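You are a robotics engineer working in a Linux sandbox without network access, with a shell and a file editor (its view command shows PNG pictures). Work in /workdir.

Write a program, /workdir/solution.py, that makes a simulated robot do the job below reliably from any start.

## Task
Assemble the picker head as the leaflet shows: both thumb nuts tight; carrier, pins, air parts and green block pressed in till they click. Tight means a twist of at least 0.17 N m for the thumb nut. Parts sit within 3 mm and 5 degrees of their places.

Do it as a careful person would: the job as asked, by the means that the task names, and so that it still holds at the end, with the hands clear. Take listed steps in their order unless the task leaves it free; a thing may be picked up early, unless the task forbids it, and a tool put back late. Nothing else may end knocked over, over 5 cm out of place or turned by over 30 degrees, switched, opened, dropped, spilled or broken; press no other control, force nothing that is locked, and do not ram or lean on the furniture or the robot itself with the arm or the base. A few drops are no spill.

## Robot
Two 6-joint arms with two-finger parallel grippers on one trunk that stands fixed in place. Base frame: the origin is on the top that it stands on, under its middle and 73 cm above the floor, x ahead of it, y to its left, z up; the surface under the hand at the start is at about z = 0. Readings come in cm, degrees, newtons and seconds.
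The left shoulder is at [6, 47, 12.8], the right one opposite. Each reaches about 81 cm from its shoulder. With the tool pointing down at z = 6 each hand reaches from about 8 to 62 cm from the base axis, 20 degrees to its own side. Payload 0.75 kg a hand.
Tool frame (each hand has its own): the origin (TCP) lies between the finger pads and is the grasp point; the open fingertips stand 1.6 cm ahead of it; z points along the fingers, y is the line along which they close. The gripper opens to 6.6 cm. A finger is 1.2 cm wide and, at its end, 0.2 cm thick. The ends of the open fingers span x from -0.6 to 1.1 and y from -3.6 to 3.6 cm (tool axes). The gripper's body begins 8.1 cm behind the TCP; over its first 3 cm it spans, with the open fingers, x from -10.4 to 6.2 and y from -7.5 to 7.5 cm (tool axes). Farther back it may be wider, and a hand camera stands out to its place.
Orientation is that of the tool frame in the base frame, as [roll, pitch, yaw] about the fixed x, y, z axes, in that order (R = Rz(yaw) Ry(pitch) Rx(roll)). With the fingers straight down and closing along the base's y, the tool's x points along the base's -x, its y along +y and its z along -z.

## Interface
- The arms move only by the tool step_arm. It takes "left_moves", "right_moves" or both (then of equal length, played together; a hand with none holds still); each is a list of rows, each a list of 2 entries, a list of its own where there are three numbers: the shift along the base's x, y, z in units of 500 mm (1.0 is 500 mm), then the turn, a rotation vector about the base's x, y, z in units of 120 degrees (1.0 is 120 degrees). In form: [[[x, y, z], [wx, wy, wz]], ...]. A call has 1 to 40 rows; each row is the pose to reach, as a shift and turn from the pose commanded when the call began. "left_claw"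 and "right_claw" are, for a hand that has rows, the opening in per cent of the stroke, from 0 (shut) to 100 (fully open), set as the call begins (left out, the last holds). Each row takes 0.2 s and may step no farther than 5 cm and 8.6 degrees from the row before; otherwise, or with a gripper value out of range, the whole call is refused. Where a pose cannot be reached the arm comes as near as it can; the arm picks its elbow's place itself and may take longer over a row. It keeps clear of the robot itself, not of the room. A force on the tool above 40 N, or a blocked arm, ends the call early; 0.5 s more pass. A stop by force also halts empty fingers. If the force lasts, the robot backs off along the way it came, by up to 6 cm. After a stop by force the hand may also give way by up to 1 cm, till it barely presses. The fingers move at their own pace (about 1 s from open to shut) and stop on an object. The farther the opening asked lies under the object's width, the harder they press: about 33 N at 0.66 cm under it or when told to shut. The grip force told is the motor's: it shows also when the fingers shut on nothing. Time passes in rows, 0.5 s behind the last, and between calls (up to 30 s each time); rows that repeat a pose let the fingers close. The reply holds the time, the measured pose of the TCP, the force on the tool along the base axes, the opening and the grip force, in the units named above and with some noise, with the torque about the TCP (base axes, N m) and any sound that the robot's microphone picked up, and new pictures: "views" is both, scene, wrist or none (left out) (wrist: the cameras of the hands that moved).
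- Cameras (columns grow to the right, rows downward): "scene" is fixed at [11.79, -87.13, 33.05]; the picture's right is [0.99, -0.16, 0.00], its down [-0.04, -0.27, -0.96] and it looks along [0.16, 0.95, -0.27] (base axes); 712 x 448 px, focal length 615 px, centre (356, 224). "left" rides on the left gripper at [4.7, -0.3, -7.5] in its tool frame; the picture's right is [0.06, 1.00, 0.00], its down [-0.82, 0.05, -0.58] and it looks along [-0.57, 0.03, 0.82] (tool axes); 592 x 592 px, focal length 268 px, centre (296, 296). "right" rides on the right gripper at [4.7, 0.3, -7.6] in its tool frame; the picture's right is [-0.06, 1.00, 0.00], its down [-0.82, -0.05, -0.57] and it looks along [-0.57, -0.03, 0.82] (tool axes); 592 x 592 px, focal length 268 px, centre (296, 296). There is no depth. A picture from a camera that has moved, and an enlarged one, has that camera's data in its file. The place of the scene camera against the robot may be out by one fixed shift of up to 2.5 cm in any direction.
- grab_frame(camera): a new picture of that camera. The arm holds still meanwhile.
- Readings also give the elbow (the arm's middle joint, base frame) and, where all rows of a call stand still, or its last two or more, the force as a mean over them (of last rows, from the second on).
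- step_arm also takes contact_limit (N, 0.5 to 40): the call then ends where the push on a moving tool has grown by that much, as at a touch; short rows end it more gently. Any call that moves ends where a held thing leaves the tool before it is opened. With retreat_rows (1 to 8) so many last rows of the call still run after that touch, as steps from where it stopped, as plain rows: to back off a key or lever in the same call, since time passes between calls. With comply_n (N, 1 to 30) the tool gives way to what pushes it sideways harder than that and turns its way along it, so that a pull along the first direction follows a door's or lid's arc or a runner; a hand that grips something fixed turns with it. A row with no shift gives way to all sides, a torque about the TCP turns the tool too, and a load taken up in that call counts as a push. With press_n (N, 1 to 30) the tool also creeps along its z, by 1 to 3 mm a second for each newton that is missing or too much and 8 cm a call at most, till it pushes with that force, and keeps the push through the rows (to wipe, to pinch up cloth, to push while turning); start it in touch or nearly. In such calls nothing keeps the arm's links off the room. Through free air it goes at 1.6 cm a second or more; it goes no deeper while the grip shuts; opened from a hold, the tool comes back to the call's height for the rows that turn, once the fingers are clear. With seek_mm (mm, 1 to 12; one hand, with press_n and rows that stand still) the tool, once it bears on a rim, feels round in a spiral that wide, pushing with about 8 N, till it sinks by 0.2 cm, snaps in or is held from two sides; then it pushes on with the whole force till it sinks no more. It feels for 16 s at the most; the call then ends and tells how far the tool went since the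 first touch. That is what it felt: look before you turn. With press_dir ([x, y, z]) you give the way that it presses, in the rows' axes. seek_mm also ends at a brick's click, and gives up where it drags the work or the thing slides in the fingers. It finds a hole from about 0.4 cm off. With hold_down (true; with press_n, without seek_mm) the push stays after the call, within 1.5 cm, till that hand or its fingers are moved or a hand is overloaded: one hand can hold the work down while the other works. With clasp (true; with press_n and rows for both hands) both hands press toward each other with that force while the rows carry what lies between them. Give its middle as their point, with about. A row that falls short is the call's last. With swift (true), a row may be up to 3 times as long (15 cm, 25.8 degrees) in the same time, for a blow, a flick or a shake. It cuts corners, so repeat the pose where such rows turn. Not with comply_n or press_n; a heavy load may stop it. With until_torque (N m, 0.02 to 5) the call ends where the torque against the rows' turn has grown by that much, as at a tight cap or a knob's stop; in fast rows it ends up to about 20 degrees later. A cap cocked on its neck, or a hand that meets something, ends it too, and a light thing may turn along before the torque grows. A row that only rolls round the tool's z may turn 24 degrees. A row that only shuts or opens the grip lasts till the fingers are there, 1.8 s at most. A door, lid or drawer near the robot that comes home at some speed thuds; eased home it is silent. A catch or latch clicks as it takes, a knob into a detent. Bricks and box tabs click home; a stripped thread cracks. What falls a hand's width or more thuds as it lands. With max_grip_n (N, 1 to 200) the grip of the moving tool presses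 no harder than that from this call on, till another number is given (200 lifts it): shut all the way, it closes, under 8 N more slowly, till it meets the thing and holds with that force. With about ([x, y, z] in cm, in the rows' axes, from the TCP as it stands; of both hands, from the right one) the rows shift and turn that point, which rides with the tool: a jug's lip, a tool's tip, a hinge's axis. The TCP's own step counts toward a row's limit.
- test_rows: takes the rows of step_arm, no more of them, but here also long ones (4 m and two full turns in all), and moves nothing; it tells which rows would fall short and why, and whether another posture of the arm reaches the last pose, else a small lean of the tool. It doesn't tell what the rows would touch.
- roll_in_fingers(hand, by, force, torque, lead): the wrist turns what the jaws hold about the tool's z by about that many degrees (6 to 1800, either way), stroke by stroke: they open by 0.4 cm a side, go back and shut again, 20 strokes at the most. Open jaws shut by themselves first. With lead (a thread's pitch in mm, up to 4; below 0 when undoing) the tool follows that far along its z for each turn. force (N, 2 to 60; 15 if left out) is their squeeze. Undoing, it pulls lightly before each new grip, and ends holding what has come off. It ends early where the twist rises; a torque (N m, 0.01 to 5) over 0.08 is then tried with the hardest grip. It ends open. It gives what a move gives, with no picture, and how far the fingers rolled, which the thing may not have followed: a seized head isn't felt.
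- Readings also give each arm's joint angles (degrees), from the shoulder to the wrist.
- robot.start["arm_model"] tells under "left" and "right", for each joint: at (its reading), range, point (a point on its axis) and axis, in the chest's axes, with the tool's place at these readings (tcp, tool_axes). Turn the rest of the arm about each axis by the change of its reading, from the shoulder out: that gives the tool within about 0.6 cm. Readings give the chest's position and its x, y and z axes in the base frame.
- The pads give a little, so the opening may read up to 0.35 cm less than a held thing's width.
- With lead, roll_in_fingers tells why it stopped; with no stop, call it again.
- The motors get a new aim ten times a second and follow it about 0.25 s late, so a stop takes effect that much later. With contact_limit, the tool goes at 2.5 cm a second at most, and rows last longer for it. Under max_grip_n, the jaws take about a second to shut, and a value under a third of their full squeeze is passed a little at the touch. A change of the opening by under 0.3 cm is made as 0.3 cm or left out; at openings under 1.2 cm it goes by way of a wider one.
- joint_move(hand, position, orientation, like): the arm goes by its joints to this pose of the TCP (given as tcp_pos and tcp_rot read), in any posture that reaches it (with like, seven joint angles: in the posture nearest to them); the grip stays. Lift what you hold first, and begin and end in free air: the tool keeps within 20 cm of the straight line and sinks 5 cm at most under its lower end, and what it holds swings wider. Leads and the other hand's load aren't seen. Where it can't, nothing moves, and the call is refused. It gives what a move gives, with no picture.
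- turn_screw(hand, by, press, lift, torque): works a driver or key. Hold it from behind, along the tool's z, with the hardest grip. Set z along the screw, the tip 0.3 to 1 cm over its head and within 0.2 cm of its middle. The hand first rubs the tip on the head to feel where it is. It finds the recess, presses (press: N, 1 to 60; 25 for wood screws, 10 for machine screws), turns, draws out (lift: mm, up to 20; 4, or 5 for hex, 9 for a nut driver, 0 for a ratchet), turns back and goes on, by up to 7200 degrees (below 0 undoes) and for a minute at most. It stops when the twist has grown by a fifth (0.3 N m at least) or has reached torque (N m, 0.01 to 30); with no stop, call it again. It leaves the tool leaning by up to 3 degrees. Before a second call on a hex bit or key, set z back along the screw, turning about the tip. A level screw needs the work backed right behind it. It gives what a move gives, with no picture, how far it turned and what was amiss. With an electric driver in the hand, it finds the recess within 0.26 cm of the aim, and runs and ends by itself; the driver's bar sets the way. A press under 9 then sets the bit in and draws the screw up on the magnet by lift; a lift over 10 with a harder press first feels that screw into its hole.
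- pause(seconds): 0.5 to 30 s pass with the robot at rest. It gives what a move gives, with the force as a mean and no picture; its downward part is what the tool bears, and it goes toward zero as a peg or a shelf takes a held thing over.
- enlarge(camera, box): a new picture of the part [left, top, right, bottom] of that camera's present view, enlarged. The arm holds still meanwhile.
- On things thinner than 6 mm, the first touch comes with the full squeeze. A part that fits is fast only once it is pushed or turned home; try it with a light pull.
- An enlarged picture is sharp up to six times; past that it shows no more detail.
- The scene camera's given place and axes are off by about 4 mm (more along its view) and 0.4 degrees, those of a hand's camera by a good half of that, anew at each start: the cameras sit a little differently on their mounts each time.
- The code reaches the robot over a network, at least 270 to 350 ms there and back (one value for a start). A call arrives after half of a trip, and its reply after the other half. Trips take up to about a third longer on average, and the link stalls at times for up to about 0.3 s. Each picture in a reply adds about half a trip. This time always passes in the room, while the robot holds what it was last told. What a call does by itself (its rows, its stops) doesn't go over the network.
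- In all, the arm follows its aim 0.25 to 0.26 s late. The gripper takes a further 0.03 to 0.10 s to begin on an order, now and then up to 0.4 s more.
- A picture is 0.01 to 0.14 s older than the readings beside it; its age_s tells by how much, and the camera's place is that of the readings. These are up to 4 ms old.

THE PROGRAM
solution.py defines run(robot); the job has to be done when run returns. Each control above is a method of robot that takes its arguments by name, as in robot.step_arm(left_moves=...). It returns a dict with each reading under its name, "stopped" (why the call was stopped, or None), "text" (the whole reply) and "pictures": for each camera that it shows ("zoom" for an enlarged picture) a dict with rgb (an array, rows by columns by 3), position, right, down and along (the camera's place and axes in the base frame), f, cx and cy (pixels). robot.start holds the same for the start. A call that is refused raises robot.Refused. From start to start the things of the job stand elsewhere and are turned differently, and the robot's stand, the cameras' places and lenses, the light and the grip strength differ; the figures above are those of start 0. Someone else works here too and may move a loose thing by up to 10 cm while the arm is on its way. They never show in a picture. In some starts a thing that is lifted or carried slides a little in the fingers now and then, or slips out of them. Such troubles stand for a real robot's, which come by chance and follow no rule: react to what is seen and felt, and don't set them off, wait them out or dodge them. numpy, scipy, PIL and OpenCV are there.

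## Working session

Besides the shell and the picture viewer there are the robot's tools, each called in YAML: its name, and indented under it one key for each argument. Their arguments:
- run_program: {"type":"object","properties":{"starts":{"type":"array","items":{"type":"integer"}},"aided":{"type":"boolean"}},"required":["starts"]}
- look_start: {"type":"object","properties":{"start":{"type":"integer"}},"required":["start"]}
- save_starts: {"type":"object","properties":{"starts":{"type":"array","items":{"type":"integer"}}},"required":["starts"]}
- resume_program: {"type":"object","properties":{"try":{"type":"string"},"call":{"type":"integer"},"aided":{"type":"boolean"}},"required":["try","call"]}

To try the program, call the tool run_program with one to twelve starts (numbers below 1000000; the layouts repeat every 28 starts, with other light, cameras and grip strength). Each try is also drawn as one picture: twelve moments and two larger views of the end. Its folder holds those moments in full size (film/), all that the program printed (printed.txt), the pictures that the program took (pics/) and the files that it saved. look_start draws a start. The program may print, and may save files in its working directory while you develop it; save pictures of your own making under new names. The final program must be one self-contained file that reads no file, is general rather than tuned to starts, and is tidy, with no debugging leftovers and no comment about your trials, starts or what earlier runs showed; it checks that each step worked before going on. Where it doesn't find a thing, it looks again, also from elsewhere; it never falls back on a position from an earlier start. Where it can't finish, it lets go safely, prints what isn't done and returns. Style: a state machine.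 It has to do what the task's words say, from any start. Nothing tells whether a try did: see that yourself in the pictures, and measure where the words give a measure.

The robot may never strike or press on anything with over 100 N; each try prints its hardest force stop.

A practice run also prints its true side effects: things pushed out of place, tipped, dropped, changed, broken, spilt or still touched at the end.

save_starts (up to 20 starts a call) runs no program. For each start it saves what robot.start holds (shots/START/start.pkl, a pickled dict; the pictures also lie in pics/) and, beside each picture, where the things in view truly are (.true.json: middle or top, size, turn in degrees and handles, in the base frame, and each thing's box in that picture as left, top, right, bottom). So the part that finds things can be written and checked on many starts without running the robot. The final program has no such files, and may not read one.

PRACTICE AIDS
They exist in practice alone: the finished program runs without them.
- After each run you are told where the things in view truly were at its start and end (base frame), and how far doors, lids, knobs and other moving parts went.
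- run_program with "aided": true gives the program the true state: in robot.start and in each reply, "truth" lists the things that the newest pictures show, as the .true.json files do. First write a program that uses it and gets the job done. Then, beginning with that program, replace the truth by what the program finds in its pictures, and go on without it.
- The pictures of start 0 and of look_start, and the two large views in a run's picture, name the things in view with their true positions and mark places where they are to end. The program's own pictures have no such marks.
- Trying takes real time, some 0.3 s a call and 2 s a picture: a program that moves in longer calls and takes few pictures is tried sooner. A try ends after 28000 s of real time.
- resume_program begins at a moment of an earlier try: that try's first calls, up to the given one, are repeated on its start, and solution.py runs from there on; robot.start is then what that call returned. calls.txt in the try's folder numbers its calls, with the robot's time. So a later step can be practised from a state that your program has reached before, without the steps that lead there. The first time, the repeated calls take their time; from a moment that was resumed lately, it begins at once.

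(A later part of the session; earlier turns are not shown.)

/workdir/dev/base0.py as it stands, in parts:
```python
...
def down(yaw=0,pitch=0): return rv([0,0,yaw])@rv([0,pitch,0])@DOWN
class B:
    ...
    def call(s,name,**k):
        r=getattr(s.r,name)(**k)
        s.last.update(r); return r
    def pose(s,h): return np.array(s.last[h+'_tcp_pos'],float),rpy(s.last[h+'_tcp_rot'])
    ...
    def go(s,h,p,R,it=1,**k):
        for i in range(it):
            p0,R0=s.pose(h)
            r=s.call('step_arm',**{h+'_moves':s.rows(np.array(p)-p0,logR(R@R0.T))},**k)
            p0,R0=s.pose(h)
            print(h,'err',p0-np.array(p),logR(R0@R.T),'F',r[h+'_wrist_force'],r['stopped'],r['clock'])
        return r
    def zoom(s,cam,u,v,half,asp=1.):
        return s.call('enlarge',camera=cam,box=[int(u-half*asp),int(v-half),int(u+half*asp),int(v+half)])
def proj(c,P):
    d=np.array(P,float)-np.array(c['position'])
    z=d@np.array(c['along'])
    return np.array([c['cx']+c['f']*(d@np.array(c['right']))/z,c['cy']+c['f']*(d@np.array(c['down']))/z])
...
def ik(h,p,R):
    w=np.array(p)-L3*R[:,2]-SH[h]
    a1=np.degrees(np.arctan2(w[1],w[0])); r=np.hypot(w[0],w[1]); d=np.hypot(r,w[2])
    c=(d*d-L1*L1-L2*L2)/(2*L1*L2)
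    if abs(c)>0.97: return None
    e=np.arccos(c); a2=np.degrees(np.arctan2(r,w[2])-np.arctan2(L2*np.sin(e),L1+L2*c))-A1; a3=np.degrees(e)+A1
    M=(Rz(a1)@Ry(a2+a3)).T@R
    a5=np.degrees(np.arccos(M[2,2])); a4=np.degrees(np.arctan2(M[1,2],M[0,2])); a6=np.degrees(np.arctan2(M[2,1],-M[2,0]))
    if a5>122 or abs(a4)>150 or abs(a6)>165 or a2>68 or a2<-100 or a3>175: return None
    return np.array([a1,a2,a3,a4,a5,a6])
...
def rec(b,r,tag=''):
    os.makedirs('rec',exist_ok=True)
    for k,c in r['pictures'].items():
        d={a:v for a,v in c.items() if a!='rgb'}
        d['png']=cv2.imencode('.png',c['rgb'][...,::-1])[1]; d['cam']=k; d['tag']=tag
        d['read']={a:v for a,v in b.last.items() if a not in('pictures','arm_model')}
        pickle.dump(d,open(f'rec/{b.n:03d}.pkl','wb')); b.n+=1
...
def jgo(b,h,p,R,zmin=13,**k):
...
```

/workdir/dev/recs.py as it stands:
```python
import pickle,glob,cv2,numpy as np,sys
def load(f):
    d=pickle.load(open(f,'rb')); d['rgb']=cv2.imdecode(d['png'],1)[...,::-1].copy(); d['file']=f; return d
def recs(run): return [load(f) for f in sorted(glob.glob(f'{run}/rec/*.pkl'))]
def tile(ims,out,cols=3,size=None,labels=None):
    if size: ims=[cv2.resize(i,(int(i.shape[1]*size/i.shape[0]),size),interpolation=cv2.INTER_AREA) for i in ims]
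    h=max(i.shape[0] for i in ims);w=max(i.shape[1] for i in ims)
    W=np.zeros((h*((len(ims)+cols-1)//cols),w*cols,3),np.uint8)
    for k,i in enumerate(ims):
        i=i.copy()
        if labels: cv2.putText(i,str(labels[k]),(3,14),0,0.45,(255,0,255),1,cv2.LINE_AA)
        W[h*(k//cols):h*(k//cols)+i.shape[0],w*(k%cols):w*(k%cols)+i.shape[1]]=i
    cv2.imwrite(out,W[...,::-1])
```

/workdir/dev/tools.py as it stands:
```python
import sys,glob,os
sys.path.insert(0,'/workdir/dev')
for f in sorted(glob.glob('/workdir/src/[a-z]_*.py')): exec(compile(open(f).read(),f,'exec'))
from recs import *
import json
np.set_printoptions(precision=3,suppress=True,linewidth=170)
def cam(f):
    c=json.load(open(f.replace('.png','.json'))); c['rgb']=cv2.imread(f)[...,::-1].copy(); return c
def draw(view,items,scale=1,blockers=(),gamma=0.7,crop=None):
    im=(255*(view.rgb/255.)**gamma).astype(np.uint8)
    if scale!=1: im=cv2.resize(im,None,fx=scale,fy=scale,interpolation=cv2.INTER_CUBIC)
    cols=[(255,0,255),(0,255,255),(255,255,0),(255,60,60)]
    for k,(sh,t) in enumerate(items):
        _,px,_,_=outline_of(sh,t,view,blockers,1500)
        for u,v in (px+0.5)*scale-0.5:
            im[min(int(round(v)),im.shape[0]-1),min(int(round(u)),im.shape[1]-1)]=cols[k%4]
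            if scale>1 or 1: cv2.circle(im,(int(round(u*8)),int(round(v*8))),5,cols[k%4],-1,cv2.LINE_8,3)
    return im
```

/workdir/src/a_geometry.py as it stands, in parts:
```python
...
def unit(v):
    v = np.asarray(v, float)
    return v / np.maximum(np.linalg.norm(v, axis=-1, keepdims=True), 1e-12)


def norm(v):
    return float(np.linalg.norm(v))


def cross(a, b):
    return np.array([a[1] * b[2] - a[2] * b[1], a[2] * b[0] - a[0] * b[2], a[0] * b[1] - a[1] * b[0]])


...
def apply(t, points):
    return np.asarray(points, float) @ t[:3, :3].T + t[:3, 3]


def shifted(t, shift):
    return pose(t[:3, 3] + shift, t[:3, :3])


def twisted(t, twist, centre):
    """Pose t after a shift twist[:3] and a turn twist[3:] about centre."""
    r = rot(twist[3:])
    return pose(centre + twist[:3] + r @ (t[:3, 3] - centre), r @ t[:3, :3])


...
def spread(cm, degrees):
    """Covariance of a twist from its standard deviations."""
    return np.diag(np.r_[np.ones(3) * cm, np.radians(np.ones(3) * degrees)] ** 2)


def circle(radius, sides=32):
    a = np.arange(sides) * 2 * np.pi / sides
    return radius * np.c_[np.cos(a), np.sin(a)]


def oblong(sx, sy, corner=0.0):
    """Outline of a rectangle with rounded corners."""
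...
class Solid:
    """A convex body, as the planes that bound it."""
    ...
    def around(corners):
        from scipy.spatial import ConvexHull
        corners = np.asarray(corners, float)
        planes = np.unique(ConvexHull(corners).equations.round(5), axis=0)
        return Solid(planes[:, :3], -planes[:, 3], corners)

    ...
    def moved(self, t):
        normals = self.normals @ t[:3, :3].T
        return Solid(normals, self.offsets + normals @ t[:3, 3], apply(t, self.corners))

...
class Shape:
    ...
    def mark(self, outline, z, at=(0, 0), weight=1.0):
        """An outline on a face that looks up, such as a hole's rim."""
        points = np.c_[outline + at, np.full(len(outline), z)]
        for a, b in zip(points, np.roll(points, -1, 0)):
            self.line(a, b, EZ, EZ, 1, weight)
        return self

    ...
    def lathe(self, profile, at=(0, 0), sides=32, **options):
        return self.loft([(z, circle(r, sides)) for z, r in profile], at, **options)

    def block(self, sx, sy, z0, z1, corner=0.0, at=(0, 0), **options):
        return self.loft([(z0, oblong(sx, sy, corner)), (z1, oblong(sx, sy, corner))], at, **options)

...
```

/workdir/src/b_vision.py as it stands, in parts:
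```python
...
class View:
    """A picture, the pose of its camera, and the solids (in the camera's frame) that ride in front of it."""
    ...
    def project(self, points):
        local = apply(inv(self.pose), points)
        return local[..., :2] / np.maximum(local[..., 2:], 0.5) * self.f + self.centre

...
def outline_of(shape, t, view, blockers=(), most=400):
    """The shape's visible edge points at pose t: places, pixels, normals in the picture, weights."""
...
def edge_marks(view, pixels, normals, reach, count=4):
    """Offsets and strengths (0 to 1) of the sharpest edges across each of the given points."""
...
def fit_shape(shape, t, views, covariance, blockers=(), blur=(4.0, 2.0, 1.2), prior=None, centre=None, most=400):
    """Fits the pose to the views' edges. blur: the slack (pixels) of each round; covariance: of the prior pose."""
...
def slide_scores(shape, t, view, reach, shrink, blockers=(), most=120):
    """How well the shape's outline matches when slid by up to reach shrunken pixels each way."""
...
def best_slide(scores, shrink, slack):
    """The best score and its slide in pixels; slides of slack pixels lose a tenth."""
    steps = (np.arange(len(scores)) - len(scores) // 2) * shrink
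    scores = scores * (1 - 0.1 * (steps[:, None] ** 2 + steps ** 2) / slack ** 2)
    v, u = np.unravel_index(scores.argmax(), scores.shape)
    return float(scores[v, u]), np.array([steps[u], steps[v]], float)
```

View /workdir/pics/a.png

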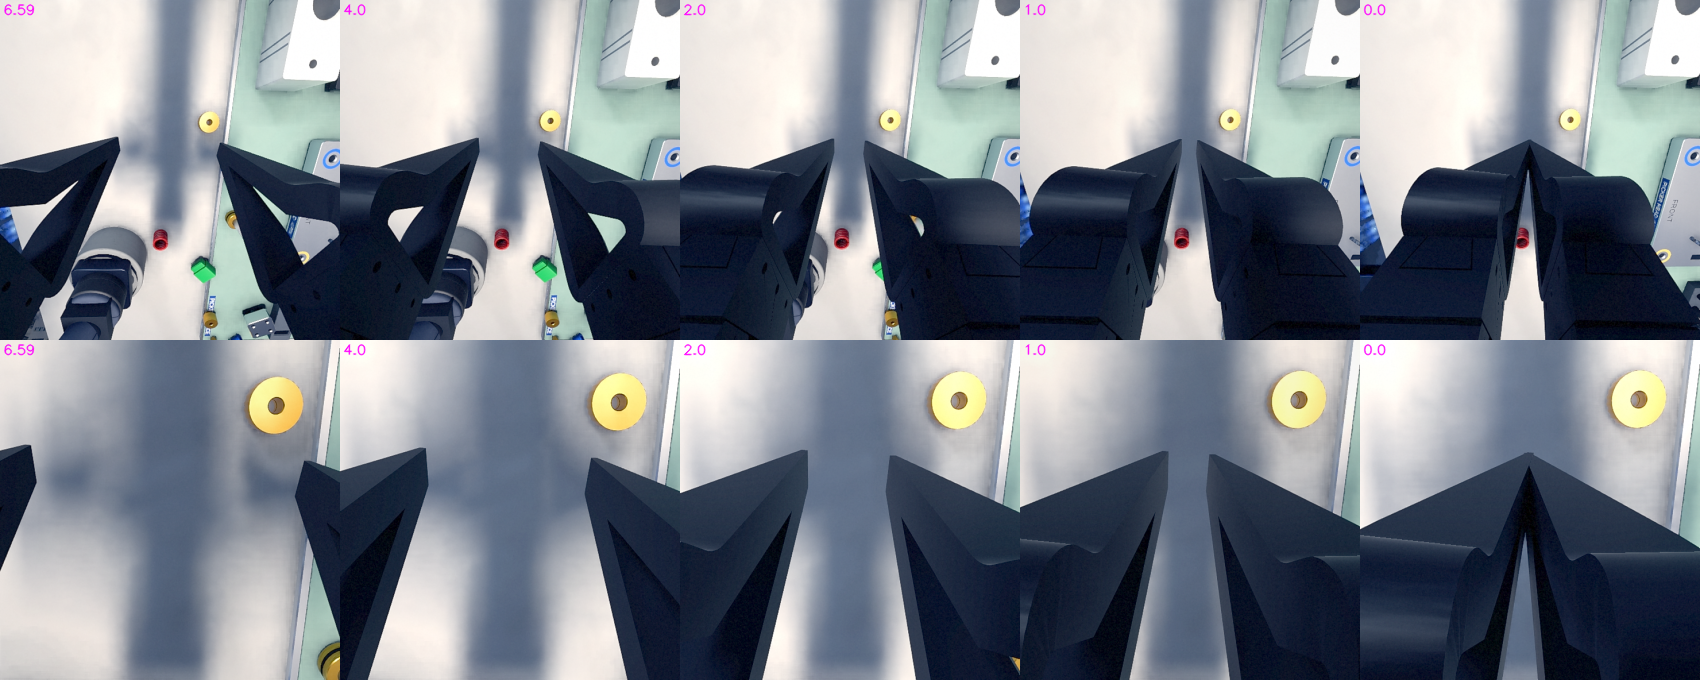

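View /workdir/pics/b.png

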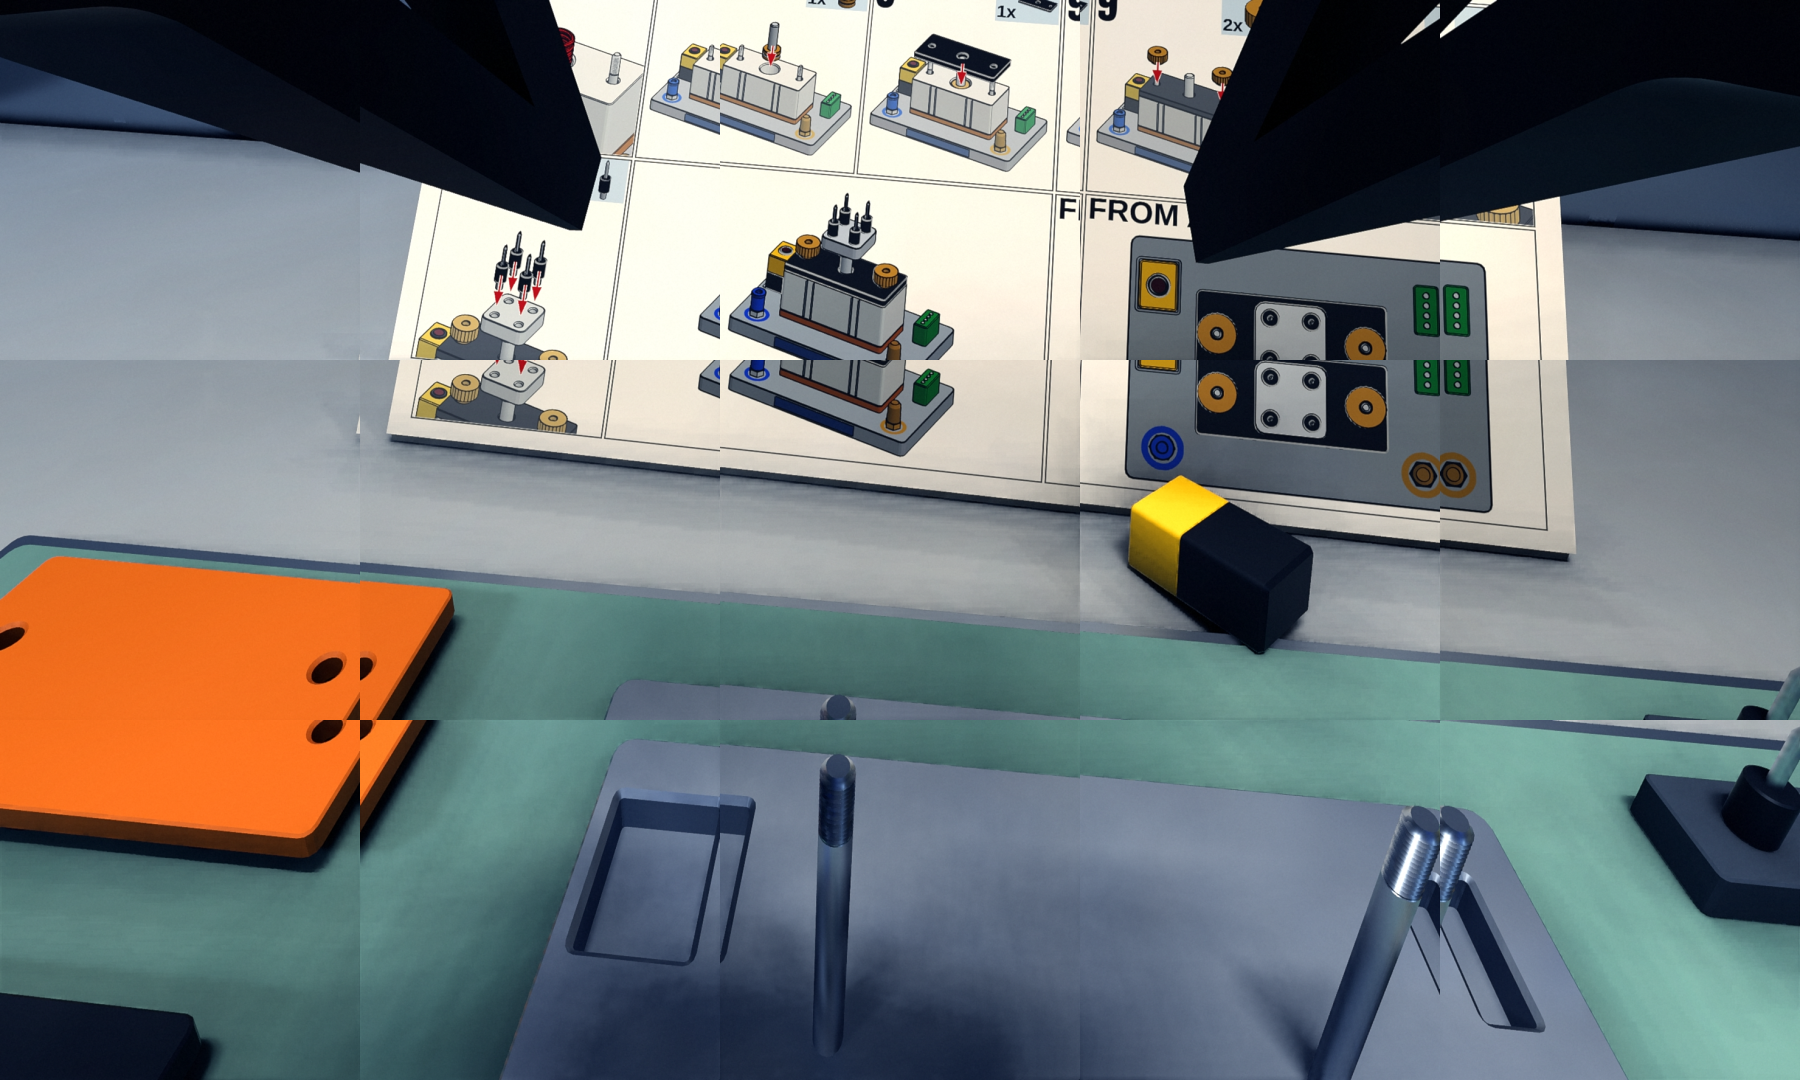

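```bash
cd /workdir; python3 - <<'E'
s=open('dev/base0.py').read()
s=s.replace("    if a5>122 or","    if abs(a4)>100: a4=(a4+360)%360-180; a5=-a5; a6=(a6+360)%360-180\n    if a5<-100 or a5>122 or")
open('dev/base0.py','w').write(s)
E
cat dev/base0.py > solution.py; cat >> solution.py <<'E'
def run(robot):
    b=B(robot)
    b.go('left',[22,36,25],down())
    b.go('right',[22,-36,25],down())
    r=b.call('grab_frame',camera='scene'); c=r['pictures']['scene']; C=np.array(c['position'])
    h='right'; P=np.array([22,8,22.])
    v=(P-np.array([0,6,0])-C); v/=np.linalg.norm(v)
    z=np.array([0.1,1,0]); z-=v*(z@v); z/=np.linalg.norm(z)
    for x in (v,np.cross(v,z)):
        R=np.c_[x,np.cross(z,x),z]
        if ik(h,P,R) is None: print('noik'); continue
        jgo(b,h,P,R)
        b.go(h,P,R)
        for cl in (100,0):
            b.call('step_arm',**{h+'_moves':[[[0,0,0],[0,0,0]]]*5,h+'_claw':cl})
            u,w=proj(c,P-z*7); rec(b,b.zoom('scene',u,w,115,1.59),'side')
            u,w=proj(c,P-z*3); rec(b,b.zoom('scene',u,w,50,1.59),'side')
E
```

```text
(no output)
```

run_program:
  starts: [1]

```text
start 1: the program ran to its end; ended at 32 s after 19 calls; force stops 0; side effects: none; picture: runs/009_start1/film.png
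truly, at the start (base frame, cm): insulating plate middle [37.8, 30.5, 2.0], turned -90.0 degrees; cylinder block middle [21.0, 30.5, 3.1], turned -90.0 degrees; return spring middle [7.3, 3.4, 1.1], turned 7.0 degrees; brass piston middle [18.1, 7.3, 3.5], turned 90.0 degrees; end plate middle [29.4, 30.5, 2.0], turned -90.0 degrees; code reader middle [47.2, -19.6, 1.2], turned 3.0 degrees; thumb nut middle [13.1, 20.8, 0.8], turned 100.0 degrees; thumb nut middle [16.5, -13.6, 1.6], turned -24.0 degrees; pin carrier middle [25.4, -13.8, 2.0], turned -65.0 degrees; gripper pin middle [38.5, -8.0, 3.6], turned -90.0 degrees; gripper pin middle [38.5, -11.0, 3.6], turned -90.0 degrees; gripper pin middle [38.5, -14.0, 3.6], turned -90.0 degrees; gripper pin middle [38.5, -17.0, 3.6], turned -90.0 degrees; air fitting middle [22.1, -20.9, 1.5], turned 137.0 degrees; air silencer middle [18.4, -21.6, 1.5], turned -160.0 degrees; terminal block middle [14.3, -2.6, 1.1], turned 180.0 degrees
truly, at the end (base frame, cm): insulating plate middle [37.8, 30.5, 2.0], turned -90.0 degrees; cylinder block middle [21.0, 30.5, 3.1], turned -90.0 degrees; return spring middle [7.3, 3.4, 1.1], turned 7.0 degrees; brass piston middle [18.1, 7.3, 3.5], turned 90.0 degrees; end plate middle [29.4, 30.5, 2.0], turned -90.0 degrees; code reader middle [47.2, -19.6, 1.2], turned 3.0 degrees; thumb nut middle [13.1, 20.8, 0.8], turned 100.0 degrees; thumb nut middle [16.5, -13.6, 1.6], turned -24.0 degrees; pin carrier middle [25.4, -13.8, 2.0], turned -65.0 degrees; gripper pin middle [38.5, -8.0, 3.6], turned -90.0 degrees; gripper pin middle [38.5, -11.0, 3.6], turned -90.0 degrees; gripper pin middle [38.5, -14.0, 3.6], turned -90.0 degrees; gripper pin middle [38.5, -17.0, 3.6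], turned -90.0 degrees; air silencer middle [18.4, -21.6, 1.5], turned -160.0 degrees; terminal block middle [14.3, -2.6, 1.1], turned 180.0 degrees; picker parts board middle [29.0, 9.0, 1.1], turned -90.0 degrees
left err [ 0.3  -0.2   0.17] [-0.2 -0.   0. ] F [7.8, -7.7, 5.9] None 2.2
right err [0.32 0.12 0.86] [ 0.4 -0.2  0.1] F [5.2, 5.3, 5.0] None 5.5
right err [-0.11 -0.04 -0.12] [-0.06 -0.06  0.39] F [-3.7, -9.1, 2.6] None 12.6
right err [ 0.19  0.07 -0.18] [-0.55  0.11 -0.22] F [-1.3, -4.5, -1.3] None 24.1
```

```bash
cd /workdir; cat > t.py <<'E'
import sys;sys.path.insert(0,'dev')
from tools import *
R=recs(sorted(glob.glob('runs/*'))[-1])
ims=[]
for r in (R[0],R[1],R[4],R[5],R[6],R[7]):
    v=View(r); v.pose=shifted(v.pose,[-0.55,-0.6,-0.3])
    t=pose(r['read']['right_tcp_pos'],Rotation.from_euler('xyz',r['read']['right_tcp_rot'],degrees=True).as_matrix())
    im=(255*(r['rgb']/255.)**0.5).astype(np.uint8)
    a=1 if abs(t[:3,1]@v.pose[:3,2])<0.5 else 0
    fine=r['f']>2000
    for k in range(-20,4,1 if fine else 2):
        for j in range(-12,13,1 if fine else 2):
            p=np.zeros(3);p[2]=k;p[a]=j
            u,w=v.project(apply(t,p))
            cv2.circle(im,(int(u),int(w)),3 if k==0 and j==0 else 1,(255,0,0) if k==0 or j==0 else (255,255,0),-1)
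    ims.append(im)
tile(ims,'pics/b.png',2)
E
python3 t.py
```

```text
(no output)
```

View /workdir/pics/b.png

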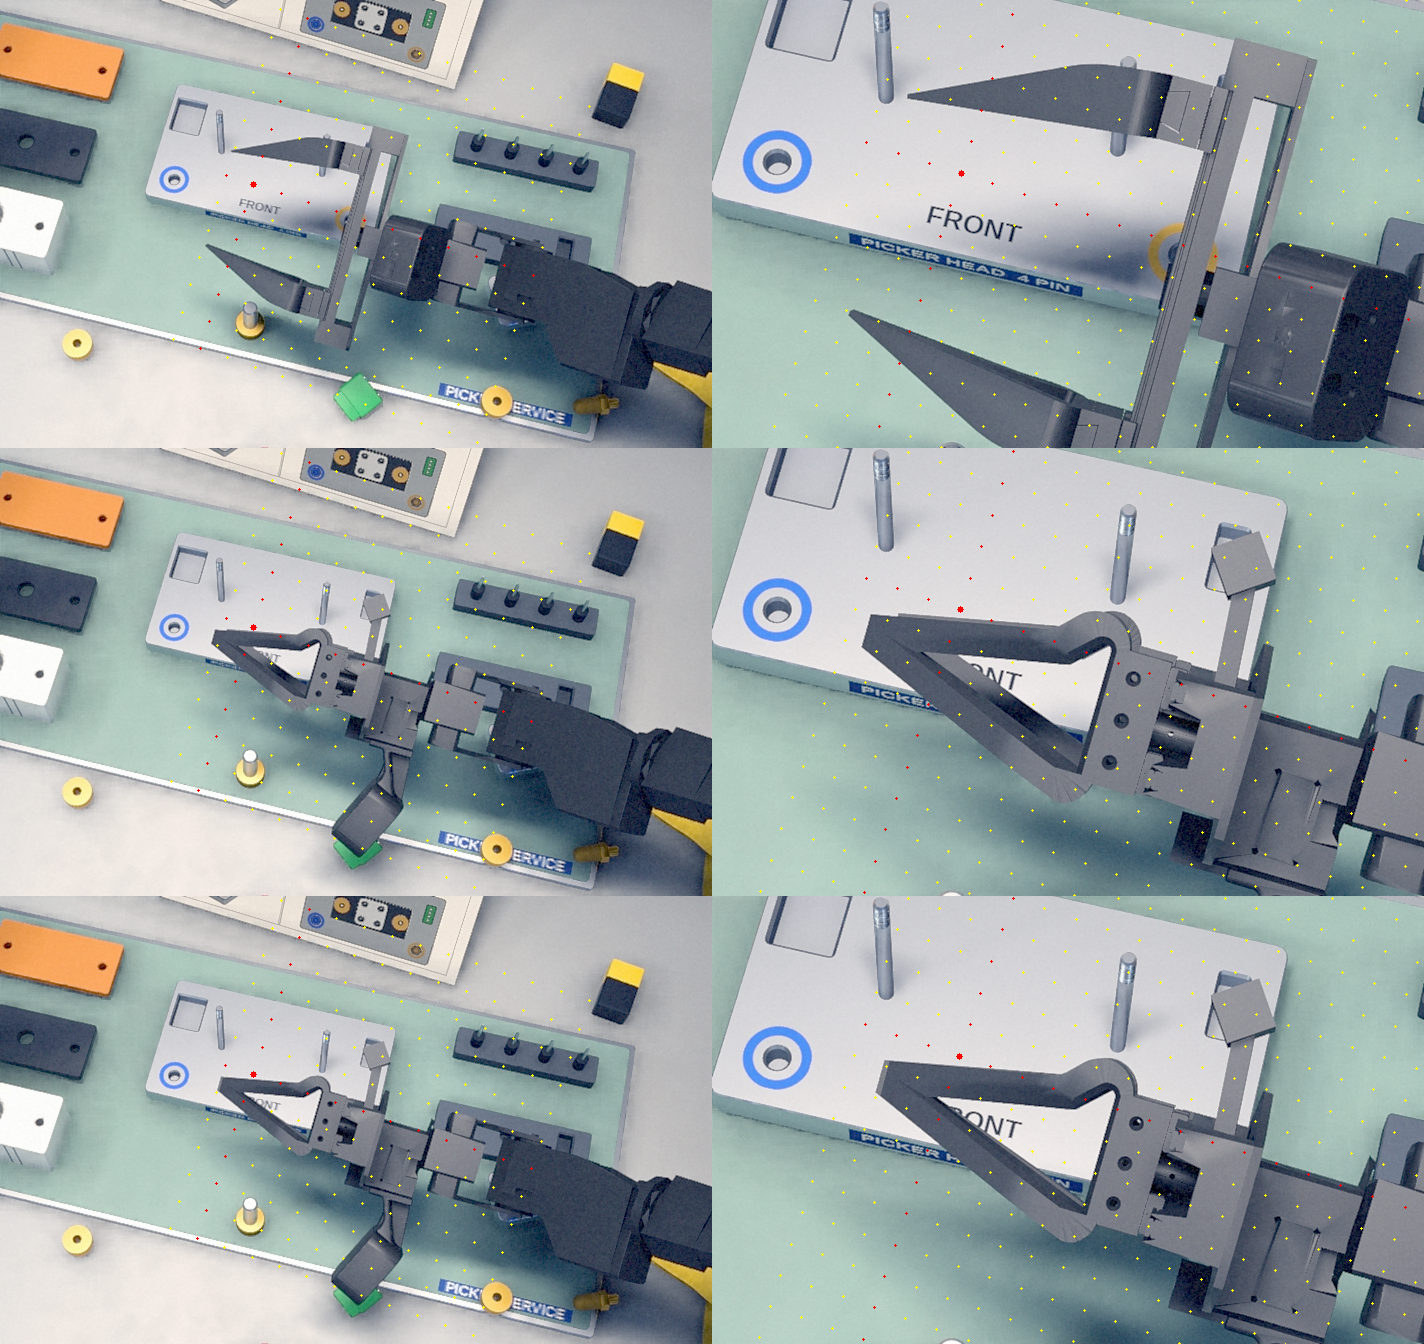

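```bash
cd /workdir; cat > dev/ba.py <<'E'
from tools import *
class Fixed(Shape):
    counts=None
    def __init__(s,step): super().__init__(step); s.k=0; s.rows=[]
    def line(s,a,b,n1,n2,crease=1,weight=1.0):
        if len(Fixed.counts)<=s.k: Fixed.counts.append(max(1,round(norm(b-a)/s.step)))
        count=Fixed.counts[s.k]; s.k+=1
        points=a+np.outer((np.arange(count)+0.5)/count,b-a)
        weight*=min(1.0,norm(b-a)/count/s.step)
        s.edges=np.vstack([s.edges,np.c_[points,np.tile(np.r_[unit(b-a),n1,n2,crease,weight],(count,1))]])
def adjust(make,P,groups,free,rounds=(2.0,1.5,1.2,1.2),sig=0.3,pcov=spread(1,3),most=1200):
    """groups: list of [pose of shape, views, blockers]"""
    from scipy.spatial import cKDTree
    P=dict(P)
    for slack in rounds:
        Fixed.counts=[]; sh=make(P,Fixed)
        D=np.stack([(make({**P,k:P[k]+1e-3},Fixed).edges[:,:3]-sh.edges[:,:3])/1e-3 for k in free],-1)
        tree=cKDTree(sh.edges[:,:3])
        n=len(free); H=np.eye(n)/sig**2; g=np.zeros(n); sc=[]
        for G in groups:
            f=fit_shape(sh,G[0],G[1],pcov,G[2],blur=(slack,slack),most=most); G[0]=t=f.pose; sc.append(f.score)
            A=np.zeros((6+n,6+n)); b=np.zeros(6+n); A[:6,:6]=np.linalg.inv(pcov)
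            for v in G[1]:
                pts,px,nr,w=outline_of(sh,t,v,G[2],most)
                if len(pts)<4: continue
                idx=tree.query(apply(inv(t),pts))[1]
                loc=apply(inv(v.pose),pts)
                gr=(np.c_[nr,-(nr*loc[:,:2]).sum(1)/loc[:,2]]*v.f/loc[:,2:])@v.pose[:3,:3].T
                J=np.c_[gr,np.cross(pts-t[:3,3],gr),np.einsum('ni,nik->nk',gr@t[:3,:3],D[idx])]
                pl,st=edge_marks(v,px,nr,int(2.5*slack+2))
                L=st*np.exp(-0.5*(pl/slack)**2); L/=L.sum(1,keepdims=True)+0.15
                A+=J.T@(J*(w*L.sum(1))[:,None]); b+=J.T@(w*(L*pl).sum(1))
            K=A[6:,:6]@np.linalg.inv(A[:6,:6]); H+=A[6:,6:]-K@A[:6,6:]; g+=b[6:]-K@b[:6]
        d=np.linalg.solve(H,g)
        for k,x in zip(free,d): P[k]+=x
        print('round',slack,'score %.3f'%np.mean(sc),'max step %.3f'%abs(d).max())
    sd=np.sqrt(np.diag(np.linalg.inv(H)))
    print(', '.join('%s=%.3f(%.3f)'%(k,P[k],s) for k,s in zip(free,sd)))
    return P
MOUNT={'left':None,'right':None}
def toolpose(rd,h): return pose(rd[h+'_tcp_pos'],Rotation.from_euler('xyz',rd[h+'_tcp_rot'],degrees=True).as_matrix())
def rough_fingers(op):
    h=op/2; out=[]
    for s in (1,-1):
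        out.append(Solid.around([(x,s*(h+y),z) for z,xs,ys in ((1.75,(-.5,1.0),(-.15,.35)),(-4.3,(-2.9,2.8),(0.0,2.5)),(-8.1,(-2.2,2.2),(0,2.5))) for x in xs for y in ys]))
    return out
def handviews(run):
    """groups of views that share a pose"""
    G=[]
    for r in recs(run):
        if r['cam']=='scene' or r['tag'] in('side','scene'): continue
        v=View(r); rd=r['read']
        h=min(('left','right'),key=lambda h:norm(np.array(rd[h+'_tcp_pos'])-v.pose[:3,3]))
        t=toolpose(rd,h); m=inv(v.pose)@t
        v.blinds=[s.moved(m) for s in rough_fingers(rd[h+'_opening'])]
        if r['cam']=='zoom': G[-1]['views'].append(v)
        else: G.append(dict(h=h,tool=t,views=[v],read=rd,tag=r['tag'],given=v.pose.copy(),file=r['file']))
    return G
def localize(sh,B,G):
    v=G['views'][0]; t=G['tool']; best=None
    for roll in (-6,-3,0,3,6):
        v.pose=twisted(G['given'],np.r_[0,0,0,G['given'][:3,2]*np.radians(roll)],t[:3,3])
        s,d=best_slide(slide_scores(sh,B,v,22,2,most=250),2,60)
        if best is None or s>best[0]: best=(s,d,v.pose)
    s,d,T=best
    T=T@pose(r=rot([d[1]/v.f,-d[0]/v.f,0])*1.0)
    v.pose=T
    f=fit_shape(sh,B,[v],spread(1.5,4),blur=(8,6,4,3,2,1.5,1.2),centre=t[:3,3])
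    T=B@inv(f.pose)@T
    for u in G['views']: u.pose=T
    G['cam']=T;G['score']=f.score;G['info']=f.information;G['count']=f.count
    return f
E
cat > dev/geo2.py <<'E'
from ba import *
P0=dict(fx=11,fy=20,fz=2.4,fc=0.6,fox=0.0,sy=4.5,sr=0.3,sz=10.2,rx=-3.6,ry=7.8,ro=1.3,ri=0.9,hr=0.55,
 prx=2.7,pry=8.2,prsx=3.4,prsy=2.8,ptx=2.7,pty=-8.2,ptsx=3.0,ptsy=1.35,
 mx=-3.7,my=0.,msx=27.4,msy=62,gsx=26.6,gsy=61.2,mc=0.6,mz=0.8,
 kx=-1.9,ky=-21.7,ksx=4.0,ksy=13.3,kz=2.0,k1=-16.6,k2=-21.1,kr=0.55,k3=-26.2,k3x=3.1,k3y=1.45,
 nx=6.0,ny=-21.5,nsx=2.8,nsy=12.2,nz=2.2,ix=5.1,iy=21.5,ex=-3.3,pr=0.42,pz=2.4,psx=5.2,psy=11.6,kx1=-1.9)
def bench(p,S=Shape):
    s=S(0.25); g=type('o',(),p)
    s.block(g.fx,g.fy,g.mz,g.fz,g.fc,at=(g.fox,0))
    for k in (1,-1):
        s.lathe([(g.fz,g.sr),(g.sz-0.25,g.sr),(g.sz,g.sr-0.09)],at=(0,k*g.sy),creases=[2],sides=16)
        for r in (g.ro,g.ri,g.hr): s.mark(circle(r),g.fz,(g.rx,k*g.ry))
    s.mark(oblong(g.prsx,g.prsy,0.25),g.fz,(g.prx,g.pry)); s.mark(oblong(g.ptsx,g.ptsy,0.2),g.fz,(g.ptx,g.pty))
    s.block(g.msx,g.msy,0,g.mz,g.mc,at=(g.mx,g.my)); s.mark(oblong(g.gsx,g.gsy,0.3),g.mz,(g.mx,g.my))
    s.block(g.ksx,g.ksy,g.mz,g.kz,0.2,at=(g.kx,g.ky))
    for y in (g.k1,g.k2): s.mark(circle(g.kr),g.kz,(g.kx1,y))
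    s.mark(oblong(g.k3x,g.k3y,0.2),g.kz,(g.kx1,g.k3))
    s.block(g.nsx,g.nsy,g.mz,g.nz,0.2,at=(g.nx,g.ny))
    for x in (g.ix,g.ex):
        s.block(g.psx,g.psy,1.6,g.pz,0.3,at=(x,g.iy))
        for k in (1,-1): s.mark(circle(g.pr),g.pz,(x,g.iy+k*4.5))
    return s
if __name__=='__main__':
    sh=bench(P0); groups=[]
    for run,XY in (('runs/007_start13',(42.5,-6)),('runs/007_start2',(37.5,-1)),('runs/007_start1',(32.5,9)),('runs/005_start8',(32.5,9))):
        B=pose([*XY,0]); G=[g for g in handviews(run) if g['tag']!='small']
        for g in G: localize(sh,B,g)
        print(run,np.round([g['score'] for g in G],2))
        groups+=[[B,g['views'],()] for g in G if g['score']>0.45]
        if '13' in run: tile([draw(g['views'][0],[(sh,B)]) for g in G[::9]],'pics/a.png',3)
    free=[k for k in P0 if k not in('sy','fz')]
    P=adjust(bench,P0,groups[::2],free,rounds=(3,2,2,1.5,1.5,1.2,1.0))
    pickle.dump(P,open('dev/benchP.pkl','wb'))
E
time python3 dev/geo2.py
```

```text
runs/007_start13 [0.74 0.73 0.74 0.77 0.77 0.71 0.81 0.8  0.81 0.67 0.72 0.82 0.75 0.65 0.7  0.74 0.72 0.69 0.74 0.76 0.67 0.67 0.69 0.7  0.84 0.72 0.6  0.69 0.69 0.66 0.76 0.67 0.69
 0.67 0.67 0.68 0.66 0.53 0.76 0.75 0.64 0.67 0.69 0.74 0.64 0.69 0.67 0.66 0.67 0.77 0.68 0.62]
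runs/007_start2 [0.69 0.7  0.73 0.72 0.72 0.7  0.74 0.7  0.7  0.75 0.73 0.72 0.64 0.67 0.7  0.68 0.73 0.74 0.72 0.7  0.59 0.61 0.63 0.75 0.69]
runs/007_start1 [0.64 0.8  0.76 0.65 0.74 0.77 0.76 0.76 0.75 0.72 0.71]
runs/005_start8 [0.67 0.72 0.73 0.67 0.67 0.71 0.68 0.67 0.73 0.75 0.62 0.57 0.82 0.71 0.64 0.78 0.79 0.66 0.63 0.76 0.71 0.61 0.79 0.81 0.38 0.84]
round 3 score 0.833 max step 0.235
round 2 score 0.795 max step 0.095
round 2 score 0.811 max step 0.082
round 1.5 score 0.779 max step 0.125
round 1.5 score 0.797 max step 0.053
round 1.2 score 0.803 max step 0.039
round 1.0 score 0.805 max step 0.047
fx=11.162(0.006), fy=19.974(0.009), fc=0.468(0.011), fox=-0.001(0.003), sr=0.277(0.001), sz=9.901(0.009), rx=-3.612(0.003), ry=7.826(0.004), ro=1.299(0.002), ri=0.916(0.002), hr=0.516(0.003), prx=2.498(0.005), pry=8.249(0.005), prsx=3.172(0.008), prsy=2.709(0.008), ptx=2.535(0.009), pty=-8.145(0.006), ptsx=2.724(0.017), ptsy=1.103(0.009), mx=-3.534(0.004), my=0.010(0.004), msx=26.844(0.012), msy=61.952(0.028), gsx=26.028(0.012), gsy=61.122(0.027), mc=0.394(0.021), mz=0.621(0.003), kx=-2.002(0.004), ky=-21.555(0.011), ksx=4.002(0.004), ksy=13.182(0.010), kz=1.944(0.004), k1=-16.548(0.010), k2=-21.059(0.012), kr=0.476(0.003), k3=-26.046(0.013), k3x=2.989(0.013), k3y=1.241(0.010), nx=6.024(0.005), ny=-21.551(0.011), nsx=2.591(0.004), nsy=12.389(0.011), nz=1.940(0.006), ix=5.264(0.005), iy=21.543(0.010), ex=-3.156(0.004), pr=0.385(0.002), pz=2.250(0.003), psx=5.195(0.003), psy=11.578(0.006), kx1=-2.016(0.005)
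real	1m9.840s
user	1m24.113s
sys	0m2.840s
```

View /workdir/pics/a.png

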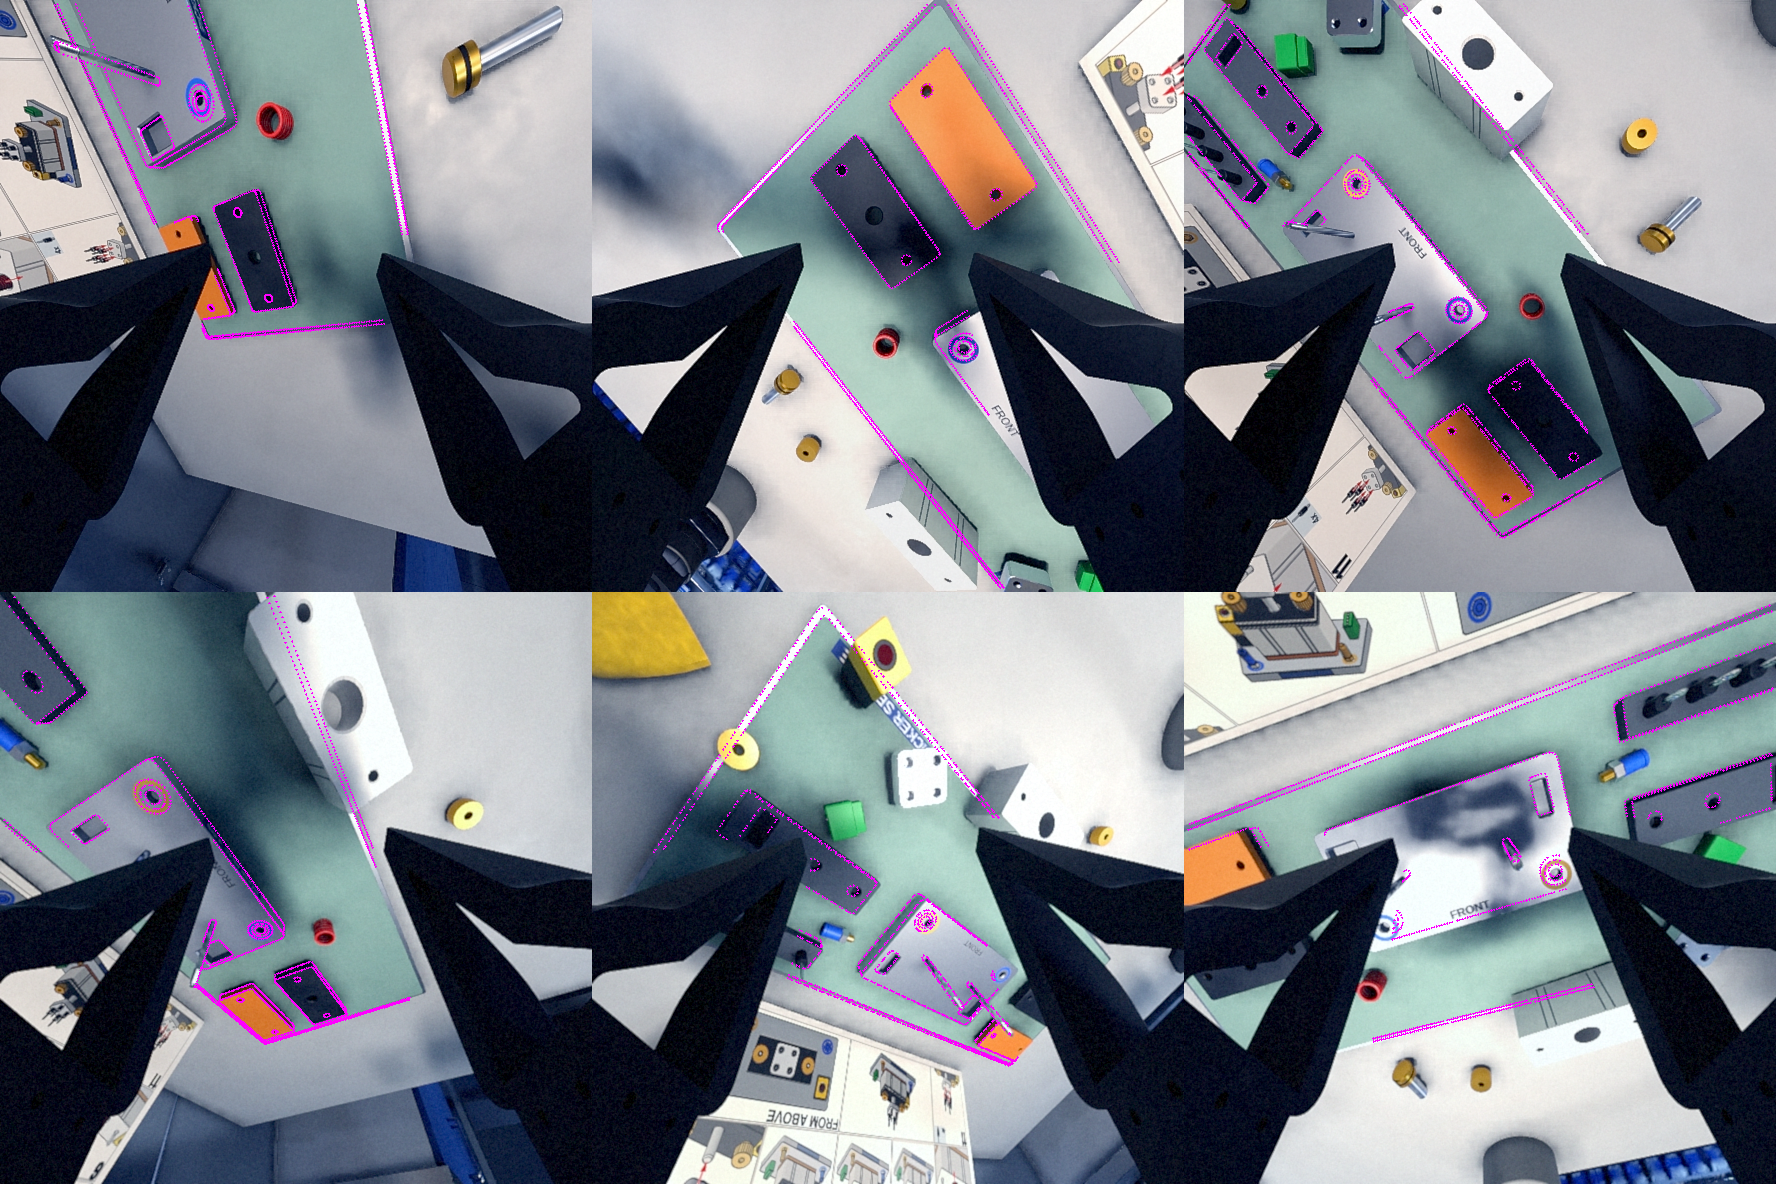

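```bash
cd /workdir; cat > dev/geo3.py <<'E'
from geo2 import *
P=pickle.load(open('dev/benchP.pkl','rb'))
P.update(mz=0.8,pz=2.4,fz=2.6,kz=2.1,nz=2.15,sz=10.1,iy=21.5,ny=-21.5,ky=-21.5,mx=-3.5,my=0,ix=5.3,ex=-3.1,nx=6.0,kx=-2,kx1=-2,msy=62,msx=27,gsx=26.2,gsy=61.2)
sh=bench(P); groups=[]
for run,XY in (('runs/007_start13',(42.5,-6)),('runs/007_start2',(37.5,-1)),('runs/007_start1',(32.5,9)),('runs/005_start8',(32.5,9))):
    B=pose([*XY,0]); G=[g for g in handviews(run) if g['tag']!='small' and len(g['views'])>1]
    for g in G: localize(sh,B,g)
    groups+=[[B,g['views'],()] for g in G if g['score']>0.55]
D='runs/004_start1/pics/'
V=[View(cam(D+n+'.png')) for n in ('009_zoom','010_zoom','011_zoom','012_zoom','013_zoom')]
groups.append([fit_shape(sh,pose([33.2,9.65,0.2]),V,spread(1,1),blur=(8,5,3,2,1.2)).pose,V,()])
G=handviews('runs/006_start7')
for g in G:
    localize(sh,pose([32.5,4,0]),g); groups.append([pose([32.5,4,0]),g['views'],()])
free=[k for k in P0 if k not in('iy','ny','mz')]
P=adjust(bench,P,groups,free,rounds=(3,3,2,2,2,1.5,1.5,1.5,1.2,1.2,1.0))
pickle.dump(P,open('dev/benchP2.pkl','wb'))
sh=bench(P)
g=groups[-1]; g2=groups[-4]
tile([draw(v,[(sh,g[0])],gamma=0.6) for v in (g[1][3],g[1][4],g[1][5],g[1][2],g[1][1],g[1][7])],'pics/a.png',3)
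E
time python3 dev/geo3.py
```

```text
round 3 score 0.864 max step 0.169
round 3 score 0.870 max step 0.075
round 2 score 0.828 max step 0.035
round 2 score 0.830 max step 0.012
round 2 score 0.830 max step 0.007
round 1.5 score 0.791 max step 0.011
round 1.5 score 0.792 max step 0.007
round 1.5 score 0.792 max step 0.004
round 1.2 score 0.793 max step 0.006
round 1.2 score 0.794 max step 0.004
round 1.0 score 0.794 max step 0.009
fx=11.118(0.002), fy=19.909(0.003), fz=2.554(0.002), fc=0.437(0.008), fox=-0.011(0.002), sy=4.502(0.001), sr=0.291(0.001), sz=10.040(0.006), rx=-3.599(0.002), ry=7.808(0.002), ro=1.301(0.001), ri=0.915(0.002), hr=0.535(0.002), prx=2.476(0.003), pry=8.268(0.002), prsx=3.170(0.004), prsy=2.680(0.004), ptx=2.527(0.004), pty=-8.146(0.003), ptsx=2.681(0.007), ptsy=1.171(0.005), mx=-3.537(0.003), my=0.006(0.002), msx=26.733(0.004), msy=61.799(0.005), gsx=25.935(0.003), gsy=60.968(0.005), mc=0.358(0.014), kx=-2.005(0.003), ky=-21.482(0.003), ksx=3.989(0.002), ksy=13.133(0.005), kz=2.105(0.003), k1=-16.510(0.005), k2=-21.002(0.006), kr=0.479(0.002), k3=-25.947(0.005), k3x=2.960(0.009), k3y=1.270(0.007), nx=5.991(0.003), nsx=2.591(0.002), nsy=12.378(0.005), nz=2.109(0.003), ix=5.288(0.003), ex=-3.115(0.003), pr=0.391(0.002), pz=2.324(0.002), psx=5.180(0.002), psy=11.572(0.003), kx1=-2.028(0.004)
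real	1m40.614s
user	2m13.536s
sys	0m1.555s
```

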